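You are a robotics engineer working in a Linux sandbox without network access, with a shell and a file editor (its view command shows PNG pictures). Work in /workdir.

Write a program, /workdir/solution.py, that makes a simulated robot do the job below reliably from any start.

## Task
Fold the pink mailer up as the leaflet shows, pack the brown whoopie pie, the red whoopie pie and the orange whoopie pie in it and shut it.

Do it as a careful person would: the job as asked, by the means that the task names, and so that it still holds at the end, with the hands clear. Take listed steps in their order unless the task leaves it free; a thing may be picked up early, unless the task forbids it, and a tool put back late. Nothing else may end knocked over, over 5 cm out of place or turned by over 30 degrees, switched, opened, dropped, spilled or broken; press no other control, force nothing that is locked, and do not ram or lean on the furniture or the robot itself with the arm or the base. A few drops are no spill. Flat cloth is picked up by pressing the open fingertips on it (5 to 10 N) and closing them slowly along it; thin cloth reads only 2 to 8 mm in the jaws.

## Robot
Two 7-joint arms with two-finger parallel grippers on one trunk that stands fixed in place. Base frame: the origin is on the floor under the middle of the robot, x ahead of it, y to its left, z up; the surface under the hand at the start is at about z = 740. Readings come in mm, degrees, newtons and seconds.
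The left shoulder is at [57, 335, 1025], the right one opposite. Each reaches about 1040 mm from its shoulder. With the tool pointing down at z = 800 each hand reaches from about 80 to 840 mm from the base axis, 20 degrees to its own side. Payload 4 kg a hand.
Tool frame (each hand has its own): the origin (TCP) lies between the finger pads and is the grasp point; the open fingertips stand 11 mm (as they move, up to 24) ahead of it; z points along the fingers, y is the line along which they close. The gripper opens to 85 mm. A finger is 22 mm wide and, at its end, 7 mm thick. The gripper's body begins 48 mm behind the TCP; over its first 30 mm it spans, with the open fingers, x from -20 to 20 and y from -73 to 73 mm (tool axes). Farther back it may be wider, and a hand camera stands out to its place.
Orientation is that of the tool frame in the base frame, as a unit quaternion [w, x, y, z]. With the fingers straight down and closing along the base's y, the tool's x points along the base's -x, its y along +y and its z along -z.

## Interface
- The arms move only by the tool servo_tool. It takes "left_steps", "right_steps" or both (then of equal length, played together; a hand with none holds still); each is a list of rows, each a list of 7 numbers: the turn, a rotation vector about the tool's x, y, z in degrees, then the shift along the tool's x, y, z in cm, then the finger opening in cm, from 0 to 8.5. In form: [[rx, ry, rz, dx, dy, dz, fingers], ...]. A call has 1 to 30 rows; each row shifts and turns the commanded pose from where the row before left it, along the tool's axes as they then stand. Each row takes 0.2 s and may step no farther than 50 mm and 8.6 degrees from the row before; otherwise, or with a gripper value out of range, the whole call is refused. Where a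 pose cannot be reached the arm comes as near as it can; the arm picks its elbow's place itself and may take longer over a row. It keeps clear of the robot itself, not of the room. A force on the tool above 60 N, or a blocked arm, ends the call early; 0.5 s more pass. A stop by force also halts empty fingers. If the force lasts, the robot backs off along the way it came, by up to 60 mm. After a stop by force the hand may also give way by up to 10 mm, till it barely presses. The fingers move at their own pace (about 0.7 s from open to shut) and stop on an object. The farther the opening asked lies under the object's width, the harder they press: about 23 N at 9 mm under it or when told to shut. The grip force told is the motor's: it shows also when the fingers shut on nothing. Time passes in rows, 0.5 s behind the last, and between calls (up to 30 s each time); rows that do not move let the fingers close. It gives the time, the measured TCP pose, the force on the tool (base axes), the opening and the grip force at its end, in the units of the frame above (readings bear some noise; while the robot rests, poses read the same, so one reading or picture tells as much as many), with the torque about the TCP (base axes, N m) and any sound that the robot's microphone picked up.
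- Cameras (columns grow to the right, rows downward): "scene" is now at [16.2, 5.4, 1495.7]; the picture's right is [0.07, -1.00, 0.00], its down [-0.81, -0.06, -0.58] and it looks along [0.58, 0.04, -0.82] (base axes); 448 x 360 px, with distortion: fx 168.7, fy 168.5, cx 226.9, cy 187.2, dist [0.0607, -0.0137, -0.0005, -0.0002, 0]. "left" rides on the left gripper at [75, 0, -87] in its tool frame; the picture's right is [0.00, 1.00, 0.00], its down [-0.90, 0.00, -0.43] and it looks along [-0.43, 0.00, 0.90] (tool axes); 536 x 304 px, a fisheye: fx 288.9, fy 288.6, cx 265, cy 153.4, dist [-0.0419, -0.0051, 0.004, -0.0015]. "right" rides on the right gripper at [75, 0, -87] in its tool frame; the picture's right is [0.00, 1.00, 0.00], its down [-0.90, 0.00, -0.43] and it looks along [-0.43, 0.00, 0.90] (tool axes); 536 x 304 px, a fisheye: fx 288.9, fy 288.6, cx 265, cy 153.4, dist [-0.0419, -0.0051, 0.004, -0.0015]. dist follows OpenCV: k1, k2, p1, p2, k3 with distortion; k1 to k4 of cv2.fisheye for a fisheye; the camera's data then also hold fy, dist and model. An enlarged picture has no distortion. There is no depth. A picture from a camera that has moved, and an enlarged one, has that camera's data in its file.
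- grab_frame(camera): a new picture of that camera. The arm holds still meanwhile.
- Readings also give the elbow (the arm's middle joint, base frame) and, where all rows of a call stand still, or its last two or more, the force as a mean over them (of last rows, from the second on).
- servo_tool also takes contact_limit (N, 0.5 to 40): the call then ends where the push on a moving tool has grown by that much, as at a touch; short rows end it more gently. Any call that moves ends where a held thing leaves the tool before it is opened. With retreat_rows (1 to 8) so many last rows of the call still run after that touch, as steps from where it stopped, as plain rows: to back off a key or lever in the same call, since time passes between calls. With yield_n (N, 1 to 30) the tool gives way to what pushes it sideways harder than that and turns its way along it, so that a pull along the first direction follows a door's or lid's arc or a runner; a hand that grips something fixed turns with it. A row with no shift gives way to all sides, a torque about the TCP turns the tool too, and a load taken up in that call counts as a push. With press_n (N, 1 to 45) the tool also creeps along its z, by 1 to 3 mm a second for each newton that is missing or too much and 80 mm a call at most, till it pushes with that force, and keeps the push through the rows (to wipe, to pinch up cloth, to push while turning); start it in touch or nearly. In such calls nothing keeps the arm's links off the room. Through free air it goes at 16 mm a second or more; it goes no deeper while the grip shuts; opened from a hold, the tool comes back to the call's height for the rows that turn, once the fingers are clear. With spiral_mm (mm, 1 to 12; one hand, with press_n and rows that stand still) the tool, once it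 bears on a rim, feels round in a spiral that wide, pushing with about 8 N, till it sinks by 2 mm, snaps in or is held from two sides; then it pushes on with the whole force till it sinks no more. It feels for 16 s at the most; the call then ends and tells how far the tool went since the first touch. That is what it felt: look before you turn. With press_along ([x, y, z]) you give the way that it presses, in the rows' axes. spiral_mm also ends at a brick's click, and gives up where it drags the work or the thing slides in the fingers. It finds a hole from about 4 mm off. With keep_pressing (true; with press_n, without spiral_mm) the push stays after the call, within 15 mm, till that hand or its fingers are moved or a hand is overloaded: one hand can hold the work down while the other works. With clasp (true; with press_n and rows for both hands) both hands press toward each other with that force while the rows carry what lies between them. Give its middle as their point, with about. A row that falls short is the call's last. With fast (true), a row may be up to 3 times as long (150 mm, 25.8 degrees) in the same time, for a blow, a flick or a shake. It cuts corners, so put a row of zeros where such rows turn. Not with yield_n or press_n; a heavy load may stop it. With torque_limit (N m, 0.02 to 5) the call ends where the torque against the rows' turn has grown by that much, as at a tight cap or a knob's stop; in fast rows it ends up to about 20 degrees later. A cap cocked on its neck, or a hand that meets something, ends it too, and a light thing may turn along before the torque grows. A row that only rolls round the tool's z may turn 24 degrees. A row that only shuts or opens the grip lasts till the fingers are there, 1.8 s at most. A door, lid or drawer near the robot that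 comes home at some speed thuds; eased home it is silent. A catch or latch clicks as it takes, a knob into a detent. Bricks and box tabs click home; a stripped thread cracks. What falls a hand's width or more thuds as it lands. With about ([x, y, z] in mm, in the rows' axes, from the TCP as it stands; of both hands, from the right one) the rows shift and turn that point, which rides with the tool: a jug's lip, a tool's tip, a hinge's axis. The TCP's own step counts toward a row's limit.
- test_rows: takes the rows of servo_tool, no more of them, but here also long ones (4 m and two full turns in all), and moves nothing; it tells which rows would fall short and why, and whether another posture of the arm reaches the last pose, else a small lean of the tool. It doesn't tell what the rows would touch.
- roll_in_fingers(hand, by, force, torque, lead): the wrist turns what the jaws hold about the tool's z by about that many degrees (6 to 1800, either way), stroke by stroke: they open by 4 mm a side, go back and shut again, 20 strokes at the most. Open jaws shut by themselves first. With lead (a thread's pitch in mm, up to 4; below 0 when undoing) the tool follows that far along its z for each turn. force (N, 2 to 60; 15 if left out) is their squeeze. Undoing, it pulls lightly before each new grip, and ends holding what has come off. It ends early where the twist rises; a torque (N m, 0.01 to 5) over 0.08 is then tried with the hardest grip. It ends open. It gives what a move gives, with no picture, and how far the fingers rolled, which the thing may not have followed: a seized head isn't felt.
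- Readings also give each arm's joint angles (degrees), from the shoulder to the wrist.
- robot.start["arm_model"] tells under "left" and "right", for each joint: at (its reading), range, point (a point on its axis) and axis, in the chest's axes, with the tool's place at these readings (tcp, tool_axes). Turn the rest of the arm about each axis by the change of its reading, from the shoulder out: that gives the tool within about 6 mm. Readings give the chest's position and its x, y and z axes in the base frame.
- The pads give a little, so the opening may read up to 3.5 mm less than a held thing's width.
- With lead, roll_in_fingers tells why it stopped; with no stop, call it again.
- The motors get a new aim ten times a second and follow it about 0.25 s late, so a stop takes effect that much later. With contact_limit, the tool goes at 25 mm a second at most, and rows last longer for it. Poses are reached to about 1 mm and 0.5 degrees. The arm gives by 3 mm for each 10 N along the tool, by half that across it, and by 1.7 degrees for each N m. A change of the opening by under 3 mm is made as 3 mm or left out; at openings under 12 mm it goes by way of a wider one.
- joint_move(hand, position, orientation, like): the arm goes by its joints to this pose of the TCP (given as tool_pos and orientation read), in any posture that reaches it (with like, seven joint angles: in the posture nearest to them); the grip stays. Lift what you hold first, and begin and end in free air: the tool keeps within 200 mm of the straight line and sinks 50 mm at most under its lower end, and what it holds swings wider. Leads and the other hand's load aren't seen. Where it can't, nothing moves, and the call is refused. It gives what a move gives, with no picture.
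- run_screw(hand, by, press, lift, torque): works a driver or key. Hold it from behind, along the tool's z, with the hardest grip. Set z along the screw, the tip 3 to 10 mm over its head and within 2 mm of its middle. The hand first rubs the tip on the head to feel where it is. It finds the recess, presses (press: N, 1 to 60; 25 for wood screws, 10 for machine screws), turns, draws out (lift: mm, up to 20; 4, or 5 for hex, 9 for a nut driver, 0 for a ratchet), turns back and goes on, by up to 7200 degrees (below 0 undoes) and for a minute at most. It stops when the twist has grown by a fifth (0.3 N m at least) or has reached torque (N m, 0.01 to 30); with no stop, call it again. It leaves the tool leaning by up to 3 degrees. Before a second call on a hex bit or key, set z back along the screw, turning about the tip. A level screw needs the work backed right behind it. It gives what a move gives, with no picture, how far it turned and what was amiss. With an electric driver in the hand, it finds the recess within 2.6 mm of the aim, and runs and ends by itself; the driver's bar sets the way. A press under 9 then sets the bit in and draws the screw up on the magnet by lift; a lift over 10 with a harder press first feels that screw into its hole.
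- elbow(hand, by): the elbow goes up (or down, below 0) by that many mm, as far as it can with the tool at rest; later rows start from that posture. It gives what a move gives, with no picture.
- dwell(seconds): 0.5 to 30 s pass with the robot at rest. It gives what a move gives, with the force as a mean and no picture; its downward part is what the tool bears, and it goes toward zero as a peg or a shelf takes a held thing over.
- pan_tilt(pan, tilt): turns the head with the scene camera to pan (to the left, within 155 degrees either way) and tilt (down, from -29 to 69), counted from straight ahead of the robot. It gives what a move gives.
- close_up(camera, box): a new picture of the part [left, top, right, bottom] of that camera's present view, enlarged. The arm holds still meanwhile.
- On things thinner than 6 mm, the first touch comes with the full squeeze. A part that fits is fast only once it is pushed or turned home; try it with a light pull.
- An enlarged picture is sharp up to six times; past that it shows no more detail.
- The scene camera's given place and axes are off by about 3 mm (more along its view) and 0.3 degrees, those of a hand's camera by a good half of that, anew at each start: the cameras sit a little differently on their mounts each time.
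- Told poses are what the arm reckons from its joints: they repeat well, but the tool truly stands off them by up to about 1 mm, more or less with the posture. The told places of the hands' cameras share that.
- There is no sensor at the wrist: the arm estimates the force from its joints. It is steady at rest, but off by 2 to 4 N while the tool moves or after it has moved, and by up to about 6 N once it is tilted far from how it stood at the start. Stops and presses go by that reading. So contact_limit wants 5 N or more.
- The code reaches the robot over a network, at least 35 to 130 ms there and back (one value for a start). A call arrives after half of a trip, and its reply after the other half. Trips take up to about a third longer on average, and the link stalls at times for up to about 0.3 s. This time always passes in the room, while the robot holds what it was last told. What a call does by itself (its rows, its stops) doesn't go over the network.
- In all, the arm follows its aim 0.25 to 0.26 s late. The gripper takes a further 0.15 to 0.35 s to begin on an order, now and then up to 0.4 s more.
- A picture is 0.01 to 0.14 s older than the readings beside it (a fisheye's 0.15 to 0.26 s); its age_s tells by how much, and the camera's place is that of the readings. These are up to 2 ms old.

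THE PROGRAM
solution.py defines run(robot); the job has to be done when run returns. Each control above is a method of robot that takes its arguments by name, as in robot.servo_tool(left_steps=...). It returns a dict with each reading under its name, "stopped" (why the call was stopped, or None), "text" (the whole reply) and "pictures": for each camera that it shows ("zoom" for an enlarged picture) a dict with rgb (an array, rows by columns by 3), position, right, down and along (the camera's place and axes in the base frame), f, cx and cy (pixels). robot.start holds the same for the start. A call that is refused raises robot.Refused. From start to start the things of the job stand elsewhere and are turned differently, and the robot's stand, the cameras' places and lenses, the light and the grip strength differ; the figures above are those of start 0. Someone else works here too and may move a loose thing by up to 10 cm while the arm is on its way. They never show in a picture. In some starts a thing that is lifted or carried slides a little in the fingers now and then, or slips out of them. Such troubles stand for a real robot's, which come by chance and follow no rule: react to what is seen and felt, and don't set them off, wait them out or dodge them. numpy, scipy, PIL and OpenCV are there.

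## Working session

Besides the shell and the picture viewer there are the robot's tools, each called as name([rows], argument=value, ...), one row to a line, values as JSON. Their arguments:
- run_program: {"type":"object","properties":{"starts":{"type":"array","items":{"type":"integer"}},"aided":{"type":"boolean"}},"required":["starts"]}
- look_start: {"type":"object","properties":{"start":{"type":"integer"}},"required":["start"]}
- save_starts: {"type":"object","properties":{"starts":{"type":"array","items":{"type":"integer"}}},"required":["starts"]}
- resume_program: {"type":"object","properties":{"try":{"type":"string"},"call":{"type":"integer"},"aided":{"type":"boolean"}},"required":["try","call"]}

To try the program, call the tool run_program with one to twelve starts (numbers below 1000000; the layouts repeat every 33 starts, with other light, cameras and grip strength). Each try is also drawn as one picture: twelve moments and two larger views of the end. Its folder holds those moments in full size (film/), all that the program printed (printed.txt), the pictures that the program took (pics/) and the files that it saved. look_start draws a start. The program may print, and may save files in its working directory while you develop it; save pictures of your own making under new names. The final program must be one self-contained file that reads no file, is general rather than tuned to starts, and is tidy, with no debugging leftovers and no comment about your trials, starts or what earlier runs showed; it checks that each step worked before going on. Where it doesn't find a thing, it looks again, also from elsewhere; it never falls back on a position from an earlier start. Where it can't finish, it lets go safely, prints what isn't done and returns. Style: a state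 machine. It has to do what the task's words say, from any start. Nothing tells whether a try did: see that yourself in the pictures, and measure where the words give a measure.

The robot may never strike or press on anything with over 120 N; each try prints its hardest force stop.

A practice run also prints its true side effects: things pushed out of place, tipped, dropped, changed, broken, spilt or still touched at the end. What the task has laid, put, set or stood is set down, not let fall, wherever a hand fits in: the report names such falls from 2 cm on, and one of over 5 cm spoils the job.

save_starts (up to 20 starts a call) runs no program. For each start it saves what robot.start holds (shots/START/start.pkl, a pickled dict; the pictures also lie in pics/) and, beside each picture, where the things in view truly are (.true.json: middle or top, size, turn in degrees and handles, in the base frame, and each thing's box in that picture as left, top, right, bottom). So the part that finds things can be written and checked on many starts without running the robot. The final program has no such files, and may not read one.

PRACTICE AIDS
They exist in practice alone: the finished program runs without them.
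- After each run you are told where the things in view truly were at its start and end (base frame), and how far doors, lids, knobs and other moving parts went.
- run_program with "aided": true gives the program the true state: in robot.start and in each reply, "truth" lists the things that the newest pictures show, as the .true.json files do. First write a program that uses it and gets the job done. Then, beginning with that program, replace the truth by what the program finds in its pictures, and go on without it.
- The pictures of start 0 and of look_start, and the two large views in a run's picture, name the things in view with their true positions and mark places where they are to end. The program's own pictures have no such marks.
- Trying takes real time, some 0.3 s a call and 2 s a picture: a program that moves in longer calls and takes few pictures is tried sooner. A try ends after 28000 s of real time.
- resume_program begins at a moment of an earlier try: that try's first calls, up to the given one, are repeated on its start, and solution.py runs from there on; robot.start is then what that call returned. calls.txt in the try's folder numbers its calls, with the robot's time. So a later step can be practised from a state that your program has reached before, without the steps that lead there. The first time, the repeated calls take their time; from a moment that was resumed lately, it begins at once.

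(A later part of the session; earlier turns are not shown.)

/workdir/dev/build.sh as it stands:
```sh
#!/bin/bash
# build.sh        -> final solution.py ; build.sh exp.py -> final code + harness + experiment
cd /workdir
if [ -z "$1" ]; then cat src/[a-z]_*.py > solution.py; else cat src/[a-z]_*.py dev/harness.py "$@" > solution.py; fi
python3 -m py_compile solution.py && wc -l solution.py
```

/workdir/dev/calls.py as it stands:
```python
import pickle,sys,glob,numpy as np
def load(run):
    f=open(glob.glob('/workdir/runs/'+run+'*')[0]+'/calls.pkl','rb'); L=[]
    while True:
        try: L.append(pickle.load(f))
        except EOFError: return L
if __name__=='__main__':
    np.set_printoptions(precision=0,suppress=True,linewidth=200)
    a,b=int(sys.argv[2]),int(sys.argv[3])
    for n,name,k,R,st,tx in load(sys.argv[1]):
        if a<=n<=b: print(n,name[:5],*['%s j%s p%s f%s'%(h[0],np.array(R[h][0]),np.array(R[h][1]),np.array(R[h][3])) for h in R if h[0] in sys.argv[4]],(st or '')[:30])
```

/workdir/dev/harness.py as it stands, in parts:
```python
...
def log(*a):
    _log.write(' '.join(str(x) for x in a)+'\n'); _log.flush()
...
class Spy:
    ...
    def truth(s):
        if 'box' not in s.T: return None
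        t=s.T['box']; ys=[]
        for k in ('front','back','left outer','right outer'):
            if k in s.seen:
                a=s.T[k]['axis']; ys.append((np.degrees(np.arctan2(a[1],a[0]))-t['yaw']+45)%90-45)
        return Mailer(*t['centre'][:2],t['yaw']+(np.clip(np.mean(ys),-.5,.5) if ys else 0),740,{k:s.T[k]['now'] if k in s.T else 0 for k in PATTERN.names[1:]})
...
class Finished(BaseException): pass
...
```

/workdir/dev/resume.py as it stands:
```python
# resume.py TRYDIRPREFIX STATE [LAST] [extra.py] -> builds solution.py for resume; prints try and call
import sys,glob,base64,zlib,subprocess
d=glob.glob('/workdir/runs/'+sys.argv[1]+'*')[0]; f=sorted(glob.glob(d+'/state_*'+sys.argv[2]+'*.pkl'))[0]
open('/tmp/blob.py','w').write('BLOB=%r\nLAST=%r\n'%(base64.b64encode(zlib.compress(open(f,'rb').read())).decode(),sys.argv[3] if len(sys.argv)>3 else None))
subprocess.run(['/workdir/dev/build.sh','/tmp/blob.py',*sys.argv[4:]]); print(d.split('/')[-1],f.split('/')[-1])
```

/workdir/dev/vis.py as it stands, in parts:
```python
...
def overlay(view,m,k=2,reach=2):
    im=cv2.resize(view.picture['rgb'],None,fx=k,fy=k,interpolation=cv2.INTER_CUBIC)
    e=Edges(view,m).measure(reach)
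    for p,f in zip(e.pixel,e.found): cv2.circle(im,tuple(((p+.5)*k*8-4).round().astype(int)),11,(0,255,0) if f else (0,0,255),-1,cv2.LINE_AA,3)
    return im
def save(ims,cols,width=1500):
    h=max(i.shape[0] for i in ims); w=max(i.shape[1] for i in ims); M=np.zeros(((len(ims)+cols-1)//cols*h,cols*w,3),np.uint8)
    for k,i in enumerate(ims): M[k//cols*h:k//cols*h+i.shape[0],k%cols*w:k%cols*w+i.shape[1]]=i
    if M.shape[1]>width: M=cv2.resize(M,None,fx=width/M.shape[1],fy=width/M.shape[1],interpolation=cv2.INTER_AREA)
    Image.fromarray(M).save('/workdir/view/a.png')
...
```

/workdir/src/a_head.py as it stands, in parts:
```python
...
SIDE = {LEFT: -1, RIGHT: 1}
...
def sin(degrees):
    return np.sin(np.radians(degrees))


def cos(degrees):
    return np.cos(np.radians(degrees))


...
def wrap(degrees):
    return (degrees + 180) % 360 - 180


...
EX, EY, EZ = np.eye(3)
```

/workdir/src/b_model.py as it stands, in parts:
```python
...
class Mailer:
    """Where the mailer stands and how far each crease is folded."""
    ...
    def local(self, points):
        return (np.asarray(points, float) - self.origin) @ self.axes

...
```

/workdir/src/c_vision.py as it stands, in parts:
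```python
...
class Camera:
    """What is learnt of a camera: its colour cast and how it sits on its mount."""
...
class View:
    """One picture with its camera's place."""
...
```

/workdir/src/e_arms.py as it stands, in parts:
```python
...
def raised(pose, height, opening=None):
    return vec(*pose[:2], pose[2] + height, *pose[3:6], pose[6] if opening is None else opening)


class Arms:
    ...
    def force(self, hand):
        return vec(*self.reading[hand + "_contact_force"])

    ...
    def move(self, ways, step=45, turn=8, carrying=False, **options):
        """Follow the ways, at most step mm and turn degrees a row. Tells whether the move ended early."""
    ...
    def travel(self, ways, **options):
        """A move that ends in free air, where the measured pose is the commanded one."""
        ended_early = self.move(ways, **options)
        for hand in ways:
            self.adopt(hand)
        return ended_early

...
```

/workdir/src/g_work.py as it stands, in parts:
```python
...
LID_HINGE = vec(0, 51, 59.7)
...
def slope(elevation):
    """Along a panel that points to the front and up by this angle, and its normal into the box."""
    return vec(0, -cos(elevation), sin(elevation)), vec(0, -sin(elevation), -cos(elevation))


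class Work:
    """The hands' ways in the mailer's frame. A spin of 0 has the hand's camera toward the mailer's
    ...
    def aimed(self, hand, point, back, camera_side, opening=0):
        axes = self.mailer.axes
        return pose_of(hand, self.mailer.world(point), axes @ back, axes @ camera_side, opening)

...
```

```bash
cd /workdir; sed -n '/pack the orange/,$p' runs/083_start110/log.txt | cut -c1-150; sed -n '/== tuck the/,$p' runs/083_start118/log.txt | cut -c1-150; cat dev/vis.py; ls runs/083_start110/look_* | tail -12 | tr '\n' ' '
```

```text
360 t598 == pack the orange pie
   366 t605 home_in_on_pie ['orange'] [718.2 240.9 784. ] 
   368 t608 lift_pie []  w 47.6 grip 2.3
   375 packed_pies [array([60.5, 17.7]), array([-56.6,  20.4]), array([ 0.2, -6. ])] truth []
   378 t621 look 513 -172 -91.7 mv 1  
378 t621 == turn the left wing in
   387 t633 look 514 -172 -91.7 mv 1  lid -21
   398 t658 look 513 -172 -92.6 mv 4  Lw 94
398 t658 == turn the right wing in
   407 t667 look 511 -172 -93.2 mv 3  lid -24
   419 t692 look 505 -172 -95.8 mv 13  Rw 80
419 t692 == crease the flap
   423 t692 look 505 -173 -95.9 mv 0  lid 2
   434 t716 look 505 -172 -95.8 mv 1  lid -27 flap 80
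434 t716 == lower the lid
   442 t731 look 503 -171 -95.2 mv 3  lid -14
   454 t757 look 504 -172 -97.5 mv 6  lid 53 flap 66
454 t757 == tuck the flap in
   462 t768 look 503 -173 -97.4 mv 1  lid 46 flap 68
   471 t784 look 506 -172 -96.9 mv 4  lid 70 flap 102
471 t784 == press the lid shut
   479 t804 look 505 -174 -96.8 mv 2  lid 88 flap 89
PRINT The mailer is folded up, packed and shut.
424 t730 == tuck the flap in
   432 t740 look 505 -218 -94.0 mv 1  lid 47 flap 68
   441 t757 look 506 -218 -93.6 mv 3  lid 72 flap 103
441 t757 == press the lid shut
   449 t778 look 506 -218 -93.5 mv 0  lid 83 flap 89
PRINT Could not press the lid shut: the crease of the lid panel rests at 83 degrees
   457 t793 withdraw []  
457 t793 == tuck the flap in
   460 t793 look 506 -218 -93.5 mv 0  lid 83 flap 89
460 t793 == press the lid shut
   468 t815 look 506 -218 -93.5 mv 0  lid 91 flap 89
PRINT The mailer is folded up, packed and shut.
import sys,pickle,json,time; sys.path.insert(0,'/workdir/dev')
import glob,os
src=''.join(open(f).read() for f in sorted(glob.glob('/workdir/src/[a-z]_*.py')))
exec(compile(src,'all.py','exec'))
from PIL import Image
np.set_printoptions(precision=2,suppress=True,linewidth=200)
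def overlay(view,m,k=2,reach=2):
    im=cv2.resize(view.picture['rgb'],None,fx=k,fy=k,interpolation=cv2.INTER_CUBIC)
    e=Edges(view,m).measure(reach)
    for p,f in zip(e.pixel,e.found): cv2.circle(im,tuple(((p+.5)*k*8-4).round().astype(int)),11,(0,255,0) if f else (0,0,255),-1,cv2.LINE_AA,3)
    return im
def save(ims,cols,width=1500):
    h=max(i.shape[0] for i in ims); w=max(i.shape[1] for i in ims); M=np.zeros(((len(ims)+cols-1)//cols*h,cols*w,3),np.uint8)
    for k,i in enumerate(ims): M[k//cols*h:k//cols*h+i.shape[0],k%cols*w:k%cols*w+i.shape[1]]=i
    if M.shape[1]>width: M=cv2.resize(M,None,fx=width/M.shape[1],fy=width/M.shape[1],interpolation=cv2.INTER_AREA)
    Image.fromarray(M).save('/workdir/view/a.png')
def shot(s):
    from geo import things
    return pickle.load(open(f'/workdir/shots/{s}/start.pkl','rb')),things(s)
def loadpic(path):
    d=json.load(open(path+'.json')); d={k:np.array(v) if isinstance(v,list) else v for k,v in d.items()}; d['rgb']=np.array(Image.open(path+'.png').convert('RGB')); return d
def views_by_call(run):
    d=glob.glob(f'/workdir/runs/{run}*')[0]; ns=[int(l.split()[0]) for l in open(d+'/calls.txt') if l[0].isdigit() and l.split()[3] in('grab_frame','close_up')]
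    pics=sorted((f for f in glob.glob(d+'/pics/*.png') if not f.split('/')[-1].startswith('000')),key=lambda f:int(f.split('/')[-1].split('_')[0])); assert len(ns)==len(pics),(len(ns),len(pics))
    D=pickle.load(open(sorted(glob.glob(d+'/state_*'))[-1],'rb')); cam={k:Camera(k) for k in D['cams']}
    for k in cam: cam[k].grey,cam[k].error=D['cams'][k]
    F=dict(zip(ns,pics))
    return lambda n:View(loadpic(F[n][:-4]),cam[F[n].split('_')[-1][:-4].replace('zoom','scene')]),F
runs/083_start110/look_378.pkl runs/083_start110/look_387.pkl runs/083_start110/look_398.pkl runs/083_start110/look_407.pkl runs/083_start110/look_419.pkl runs/083_start110/look_423.pkl runs/083_start110/look_434.pkl runs/083_start110/look_442.pkl runs/083_start110/look_454.pkl runs/083_start110/look_462.pkl runs/083_start110/look_471.pkl runs/083_start110/look_479.pkl 
```

```bash
cd /workdir && cat > dev/t_look.py <<'E'
import sys; exec(open('/workdir/dev/vis.py').read())
def load_look(path):
    D=pickle.load(open(path,'rb')); V=[]
    for name,pic,grey,err in D['views']:
        c=Camera(name); c.grey,c.error=grey,err; V.append(View(pic,c))
    return V,Mailer(**D['before']),Mailer(**D['after']),D
if __name__=='__main__':
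    ims=[]
    for n in sys.argv[2:]:
        V,b,a,D=load_look('runs/%s/look_%s.pkl'%(sys.argv[1],n))
        ims+=[overlay(v,a,1) for v in V[-3:]]
    save(ims,3)
E
python3 dev/t_look.py 083_start110 407 419; python3 dev/calls.py 083_start110 399 416 r
```

```text
399 servo r j[-64.  72. -72. 112.  22.  39.  82.] p[ 460. -246.  856.] f[ 1. -0. -1.] 
400 servo r j[-68.  70. -73.  88.  21.  67.  89.] p[ 502. -397.  882.] f[ 0. -1.  1.] 
401 servo r j[-68.  70. -73.  88.  21.  67.  89.] p[ 503. -398.  882.] f[-0. -1.  0.] 
402 servo r j[-68.  70. -73.  88.  21.  67.  89.] p[ 503. -398.  881.] f[-1. -1.  0.] 
403 servo r j[-68.  70. -73.  88.  21.  67.  89.] p[ 503. -398.  882.] f[-1. -0.  0.] stopped in row 5 (left hand): 
404 servo r j[-68.  70. -73.  88.  21.  67.  89.] p[ 502. -398.  882.] f[-1. -0.  0.] 
408 servo r j[-46.  84. -67.  49.   9.  93.  80.] p[ 605. -372.  863.] f[-1.  0.  1.] 
409 servo r j[-46.  86. -66.  55.   9.  86.  81.] p[ 602. -332.  836.] f[-2. -0. -1.] 
410 servo r j[-52.  82. -68.  69.   9.  79.  78.] p[ 556. -323.  857.] f[ 2.  0. -1.] 
411 servo r j[-47.  82. -68.  73.   8.  71.  76.] p[ 567. -257.  853.] f[ 1. -2.  1.] 
412 servo r j[-47.  82. -67.  72.   8.  72.  76.] p[ 572. -259.  852.] f[ 0. -0.  1.] 
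413 dwell r j[-47.  82. -68.  72.   8.  72.  76.] p[ 572. -259.  852.] f[-0. -1.  1.] 
414 servo r j[-52.  83. -67.  66.  10.  81.  79.] p[ 562. -335.  853.] f[-1.  2.  1.] 
415 servo r j[-54.  80. -68.  64.   9.  87.  79.] p[ 555. -370.  886.] f[-0. -0. -0.] 
```

View /workdir/view/a.png

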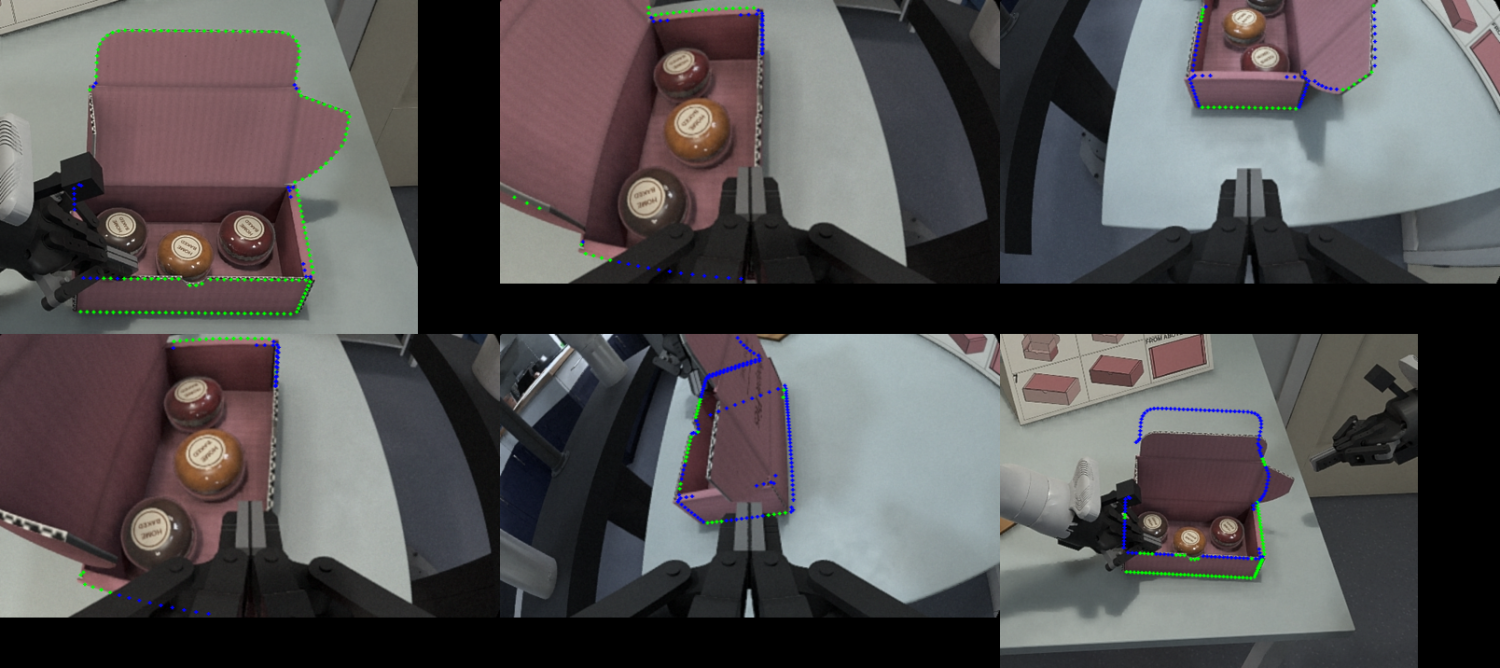

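```bash
cd /workdir && cat > dev/x7.py <<'E'
S=50; RAD=((0,60),(34,42))
def fold_wing(self, hand, elevation, pinch):
    r=self.arms.robot
    side = SIDE[hand]
    along, inward = slope(elevation)
    back, camera_side = side * EX * sin(60) + along * cos(60), along * sin(60) - side * EX * cos(60)
    def at(x, depth, opening):
        point = LID_HINGE + side * x * EX + S * along + (depth - 0.5 - opening / 2) * inward - 11 * camera_side
        return self.aimed(hand, point, back, camera_side, opening)
    def on_wing(angle):
        radius = np.interp(angle, *RAD)
        return at(92 + radius * cos(angle) + 1.5 * sin(angle), radius * sin(angle) - 1.5 * cos(angle) - 6.5, np.interp(angle, (50, 90), (0, 44)))
    def tell(tag):
        r.grab_frame(camera=hand); t=r.truth()
        log(tag,'e %.1f lid %.1f back %.1f wing %.1f'%(180-t.folds['back']-t.folds['lid'],t.folds['lid'],t.folds['back'],t.folds[hand+' wing']),'F',self.arms.force(hand),'box',self.mailer.local(t.origin)[:2],'%.1f'%wrap(t.yaw-self.mailer.yaw))
    self.arms.travel({hand: [raised(at(168, -35, 0), 30)]})
    self.arms.move({hand: [at(92+RAD[1][0], -30, 0)]}, step=20); tell('elev %.1f'%elevation)
    for a in (0,10,20,30,45,62,76,90):
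        self.arms.move({hand: [on_wing(a)]}, step=5); tell(a)
    raise Finished()
Work.fold_wing=fold_wing
E
python3 dev/resume.py 083_start110 right_wing "right wing" dev/x7.py
```

```text
1972 solution.py
083_start110 state_398_turn_the_right_wing_in.pkl
```

resume_program(try="083_start110", call=398, aided=true)

```text
start 110: the program ran to its end; ended at 680 s after 28 calls; force stops 0; side effects: pie box right dust is still touched; pie box front is still touched; picture: runs/084_start110/film.png
truly, at the start (base frame, mm): pink mailer middle [519.0, -106.0, 742.0], turned -113.0 degrees; brown whoopie pie middle [571.0, 154.0, 769.0], turned 18.0 degrees; pink mailer inside top [522.0, -107.0, 743.0], turned -113.0 degrees; red whoopie pie middle [642.0, 198.0, 768.0], turned 32.0 degrees; orange whoopie pie middle [713.0, 243.0, 767.0], turned 46.0 degrees; pink mailer right outer wall middle [467.0, -228.0, 742.0], turned to -0.0 degrees (shut 90.0, open 0.0); pink mailer right back ear middle [544.0, -249.0, 742.0], turned to -0.0 degrees (shut 90.0, open 0.0); pink mailer right wall top middle [454.0, -258.0, 742.0], turned to -0.0 degrees (shut 90.0, open 0.0); pink mailer right inner wall middle [442.0, -287.0, 742.0], turned to -0.0 degrees (shut 90.0, open 0.0); pink mailer right front ear middle [398.0, -188.0, 741.0], turned to -0.0 degrees (shut 90.0, open 0.0); pink mailer back wall middle [593.0, -137.0, 742.0], turned to -0.1 degrees (shut 90.0, open 0.0); pink mailer right lid wing middle [622.0, -272.0, 742.0], turned to -0.0 degrees (shut 90.0, open 0.0); pink mailer front wall middle [445.0, -75.0, 741.0], turned to 0.0 degrees (shut 90.0, open 0.0); pink mailer lid middle [665.0, -168.0, 742.0], turned to -0.0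 degrees (shut 90.0, open 0.0); serving board middle [642.0, 198.0, 747.0], turned 32.0 degrees; pink mailer left back ear middle [639.0, -24.0, 742.0], turned to -0.0 degrees (shut 90.0, open 0.0)
truly, at the end (base frame, mm): pink mailer middle [509.0, -172.0, 744.0], turned -92.0 degrees; brown whoopie pie middle [533.0, -114.0, 763.0], turned 22.0 degrees; pink mailer inside top [513.0, -172.0, 746.0], turned -92.0 degrees; red whoopie pie middle [527.0, -233.0, 763.0], turned 35.0 degrees; orange whoopie pie middle [505.0, -172.0, 762.0], turned 53.0 degrees; pink mailer right lid wing middle [538.0, -269.0, 857.0], turned to 77.6 degrees (shut 90.0, open 0.0); pink mailer left wall top middle [509.0, -72.0, 802.0], turned to 86.5 degrees (shut 90.0, open 0.0); pink mailer left front ear middle [482.0, -71.0, 770.0], turned to 89.5 degrees (shut 90.0, open 0.0); pink mailer left inner wall middle [510.0, -76.0, 774.0], turned to 92.7 degrees (shut 90.0, open 0.0); pink mailer left outer wall middle [511.0, -69.0, 773.0], turned to 89.5 degrees (shut 90.0, open 0.0); pink mailer right wall top middle [503.0, -272.0, 802.0], turned to 94.7 degrees (shut 90.0, open 0.0); pink mailer front wall middle [457.0, -171.0, 770.0], turned to 91.3 degrees (shut 90.0, open 0.0); pink mailer left lid wing middle [544.0, -82.0, 857.0], turned to 92.4 degrees (shut 90.0, open 0.0); pink mailer right outer wall middle [505.0, -275.0, 773.0], turned to 89.6 degrees (shut 90.0, open 0.0); pink mailer right inner wall middle [505.0, -268.0, 773.0], turned to 84.6 degrees (shut 90.0, open 0.0); pink mailer right front ear middle [477.0, -271.0, 770.0], turned to 89.5 degrees (shut 90.0, open 0.0)
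truly, parts that move: pink mailer right outer wall turns from 90 (shut) to 0 (open) degrees: -0 at the start, -0 to 90.4 on the way, 89.6 at the end; pink mailer right back ear turns from 90 (shut) to 0 (open) degrees: -0 at the start, -72.3 to 147.9 on the way, 89.5 at the end; pink mailer right wall top turns from 90 (shut) to 0 (open) degrees: -0 at the start, -0 to 99.4 on the way, 94.7 at the end; pink mailer right inner wall turns from 90 (shut) to 0 (open) degrees: -0 at the start, -0 to 98.9 on the way, 84.6 at the end; pink mailer right front ear turns from 90 (shut) to 0 (open) degrees: -0 at the start, -68.7 to 149.7 on the way, 89.5 at the end; pink mailer back wall turns from 90 (shut) to 0 (open) degrees: -0.1 at the start, -0.2 to 159.2 on the way, 89.8 at the end; pink mailer right lid wing turns from 90 (shut) to 0 (open) degrees: -0 at the start, -0 to 77.6 on the way, 77.6 at the end; pink mailer front wall turns from 90 (shut) to 0 (open) degrees: 0 at the start, -2.4 to 158 on the way, 91.3 at the end
```

```bash
cd /workdir && cat runs/084*/log.txt | cut -c1-200; echo "S=47; RAD=((0,30,60),(44,41,42))" > /tmp/p.py; python3 dev/resume.py 083_start110 right_wing "right wing" dev/x7.py /tmp/p.py
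```

```text
398 t658 == turn the right wing in
   407 t666 look 509 -173 -92.7 mv 4 err 1.9 0.1 0.1 lid -23/-22 Rt 87/95
elev 112.4 e 112.5 lid -22.3 back 89.8 wing 1.0 F [-1.6 -0.1  0.3] box [ 0.2 -1.9] -0.1
0 e 112.5 lid -22.3 back 89.8 wing 2.6 F [-1.4  0.4  0.4] box [ 0.2 -1.9] -0.1
10 e 112.5 lid -22.3 back 89.8 wing 6.2 F [0.5 2.7 1.2] box [ 0.2 -1.9] -0.1
20 e 112.5 lid -22.3 back 89.8 wing 9.2 F [ 0.7  0.9 -0.6] box [ 0.2 -1.9] -0.7
30 e 112.5 lid -22.3 back 89.8 wing 13.1 F [ 1.  -0.4 -1.9] box [ 0.2 -1.9] -0.7
45 e 112.5 lid -22.3 back 89.8 wing 20.5 F [2.2 0.3 0.2] box [ 0.3 -2.9] -0.7
62 e 112.5 lid -22.3 back 89.8 wing 32.6 F [ 1.4 -2.  -1.4] box [ 1.3 -2.8] -0.7
76 e 112.5 lid -22.3 back 89.8 wing 48.2 F [ 0.3 -4.4 -0.8] box [ 0.2 -0.9] 0.4
90 e 112.5 lid -22.3 back 89.8 wing 77.6 F [ 0.6 -3.7 -0.6] box [-0.9  0.1] 1.0
1973 solution.py
083_start110 state_398_turn_the_right_wing_in.pkl
```

resume_program(try="083_start110", call=398, aided=true)

```text
start 110: the program ran to its end; ended at 680 s after 28 calls; force stops 0; side effects: pie box right dust is still touched; pie box front is still touched; picture: runs/085_start110/film.png
truly, at the start (base frame, mm): pink mailer middle [519.0, -106.0, 742.0], turned -113.0 degrees; brown whoopie pie middle [571.0, 154.0, 769.0], turned 18.0 degrees; pink mailer inside top [522.0, -107.0, 743.0], turned -113.0 degrees; red whoopie pie middle [642.0, 198.0, 768.0], turned 32.0 degrees; orange whoopie pie middle [713.0, 243.0, 767.0], turned 46.0 degrees; pink mailer right outer wall middle [467.0, -228.0, 742.0], turned to -0.0 degrees (shut 90.0, open 0.0); pink mailer right back ear middle [544.0, -249.0, 742.0], turned to -0.0 degrees (shut 90.0, open 0.0); pink mailer right wall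 top middle [454.0, -258.0, 742.0], turned to -0.0 degrees (shut 90.0, open 0.0); pink mailer right inner wall middle [442.0, -287.0, 742.0], turned to -0.0 degrees (shut 90.0, open 0.0); pink mailer right front ear middle [398.0, -188.0, 741.0], turned to -0.0 degrees (shut 90.0, open 0.0); pink mailer back wall middle [593.0, -137.0, 742.0], turned to -0.1 degrees (shut 90.0, open 0.0); pink mailer right lid wing middle [622.0, -272.0, 742.0], turned to -0.0 degrees (shut 90.0, open 0.0); pink mailer front wall middle [445.0, -75.0, 741.0], turned to 0.0 degrees (shut 90.0, open 0.0); pink mailer lid middle [665.0, -168.0, 742.0], turned to -0.0 degrees (shut 90.0, open 0.0); serving board middle [642.0, 198.0, 747.0], turned 32.0 degrees; pink mailer left back ear middle [639.0, -24.0, 742.0], turned to -0.0 degrees (shut 90.0, open 0.0)
truly, at the end (base frame, mm): pink mailer middle [510.0, -171.0, 743.0], turned -91.0 degrees; brown whoopie pie middle [534.0, -113.0, 761.0], turned 22.0 degrees; pink mailer inside top [514.0, -171.0, 744.0], turned -91.0 degrees; red whoopie pie middle [529.0, -232.0, 761.0], turned 35.0 degrees; orange whoopie pie middle [507.0, -171.0, 761.0], turned 54.0 degrees; pink mailer right lid wing middle [551.0, -265.0, 856.0], turned to 86.6 degrees (shut 90.0, open 0.0); pink mailer left wall top middle [511.0, -71.0, 801.0], turned to 86.5 degrees (shut 90.0, open 0.0); pink mailer left front ear middle [483.0, -70.0, 769.0], turned to 89.4 degrees (shut 90.0, open 0.0); pink mailer left inner wall middle [511.0, -75.0, 773.0], turned to 92.7 degrees (shut 90.0, open 0.0); pink mailer left outer wall middle [512.0, -67.0, 772.0], turned to 89.5 degrees (shut 90.0, open 0.0); pink mailer right wall top middle [507.0, -271.0, 800.0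], turned to 94.7 degrees (shut 90.0, open 0.0); pink mailer front wall middle [458.0, -170.0, 770.0], turned to 90.1 degrees (shut 90.0, open 0.0); pink mailer right outer wall middle [507.0, -275.0, 772.0], turned to 89.5 degrees (shut 90.0, open 0.0); pink mailer right inner wall middle [507.0, -267.0, 772.0], turned to 84.6 degrees (shut 90.0, open 0.0); pink mailer left lid wing middle [555.0, -81.0, 856.0], turned to 92.5 degrees (shut 90.0, open 0.0); pink mailer right front ear middle [478.0, -270.0, 770.0], turned to 89.4 degrees (shut 90.0, open 0.0)
truly, parts that move: pink mailer right outer wall turns from 90 (shut) to 0 (open) degrees: -0 at the start, -0 to 89.6 on the way, 89.5 at the end; pink mailer right back ear turns from 90 (shut) to 0 (open) degrees: -0 at the start, -0 to -0 on the way, -0 at the end; pink mailer right wall top turns from 90 (shut) to 0 (open) degrees: -0 at the start, -0 to 94.7 on the way, 94.7 at the end; pink mailer right inner wall turns from 90 (shut) to 0 (open) degrees: -0 at the start, -0 to 84.6 on the way, 84.6 at the end; pink mailer right front ear turns from 90 (shut) to 0 (open) degrees: -0 at the start, -0 to 89.4 on the way, 89.4 at the end; pink mailer back wall turns from 90 (shut) to 0 (open) degrees: -0.1 at the start, -0.1 to 90.3 on the way, 90.3 at the end; pink mailer right lid wing turns from 90 (shut) to 0 (open) degrees: -0 at the start, -0 to 86.6 on the way, 86.6 at the end; pink mailer front wall turns from 90 (shut) to 0 (open) degrees: 0 at the start, 0 to 90.1 on the way, 90.1 at the end
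```

```bash
cd /workdir && cat runs/085*/log.txt | cut -c1-200
```

```text
398 t658 == turn the right wing in
   407 t666 look 511 -172 -93.2 mv 3 err 2.5 0.1 0.3 lid -24/-23 Rt 87/95
elev 112.8 e 112.8 lid -22.6 back 89.8 wing 1.0 F [-0.2  0.7  1.2] box [ 0.3 -3.5] 0.4
0 e 112.8 lid -22.6 back 89.8 wing 1.0 F [-0.7  1.6  0.6] box [ 0.3 -3.5] 0.4
10 e 112.8 lid -22.6 back 89.8 wing 3.5 F [ 0.1  1.7 -0.2] box [ 0.4 -4.5] 0.4
20 e 112.6 lid -22.6 back 90.0 wing 9.2 F [ 0.4 -2.   0.2] box [ 0.4 -4.5] 0.4
30 e 112.3 lid -22.6 back 90.3 wing 18.2 F [ 0.1 -2.8 -0.3] box [ 0.3 -2.5] 0.9
45 e 112.3 lid -22.6 back 90.3 wing 35.6 F [-0.5 -1.5 -1.2] box [-0.8 -1.5] 1.7
62 e 112.3 lid -22.6 back 90.3 wing 51.9 F [-0.2 -1.5 -1.4] box [-0.8 -1.5] 2.1
76 e 112.3 lid -22.6 back 90.3 wing 68.7 F [ 0.6 -1.6 -2.1] box [-0.8 -1.5] 2.1
90 e 112.3 lid -22.6 back 90.3 wing 86.6 F [-0.3 -1.9  1.5] box [-0.8 -1.5] 2.1
```

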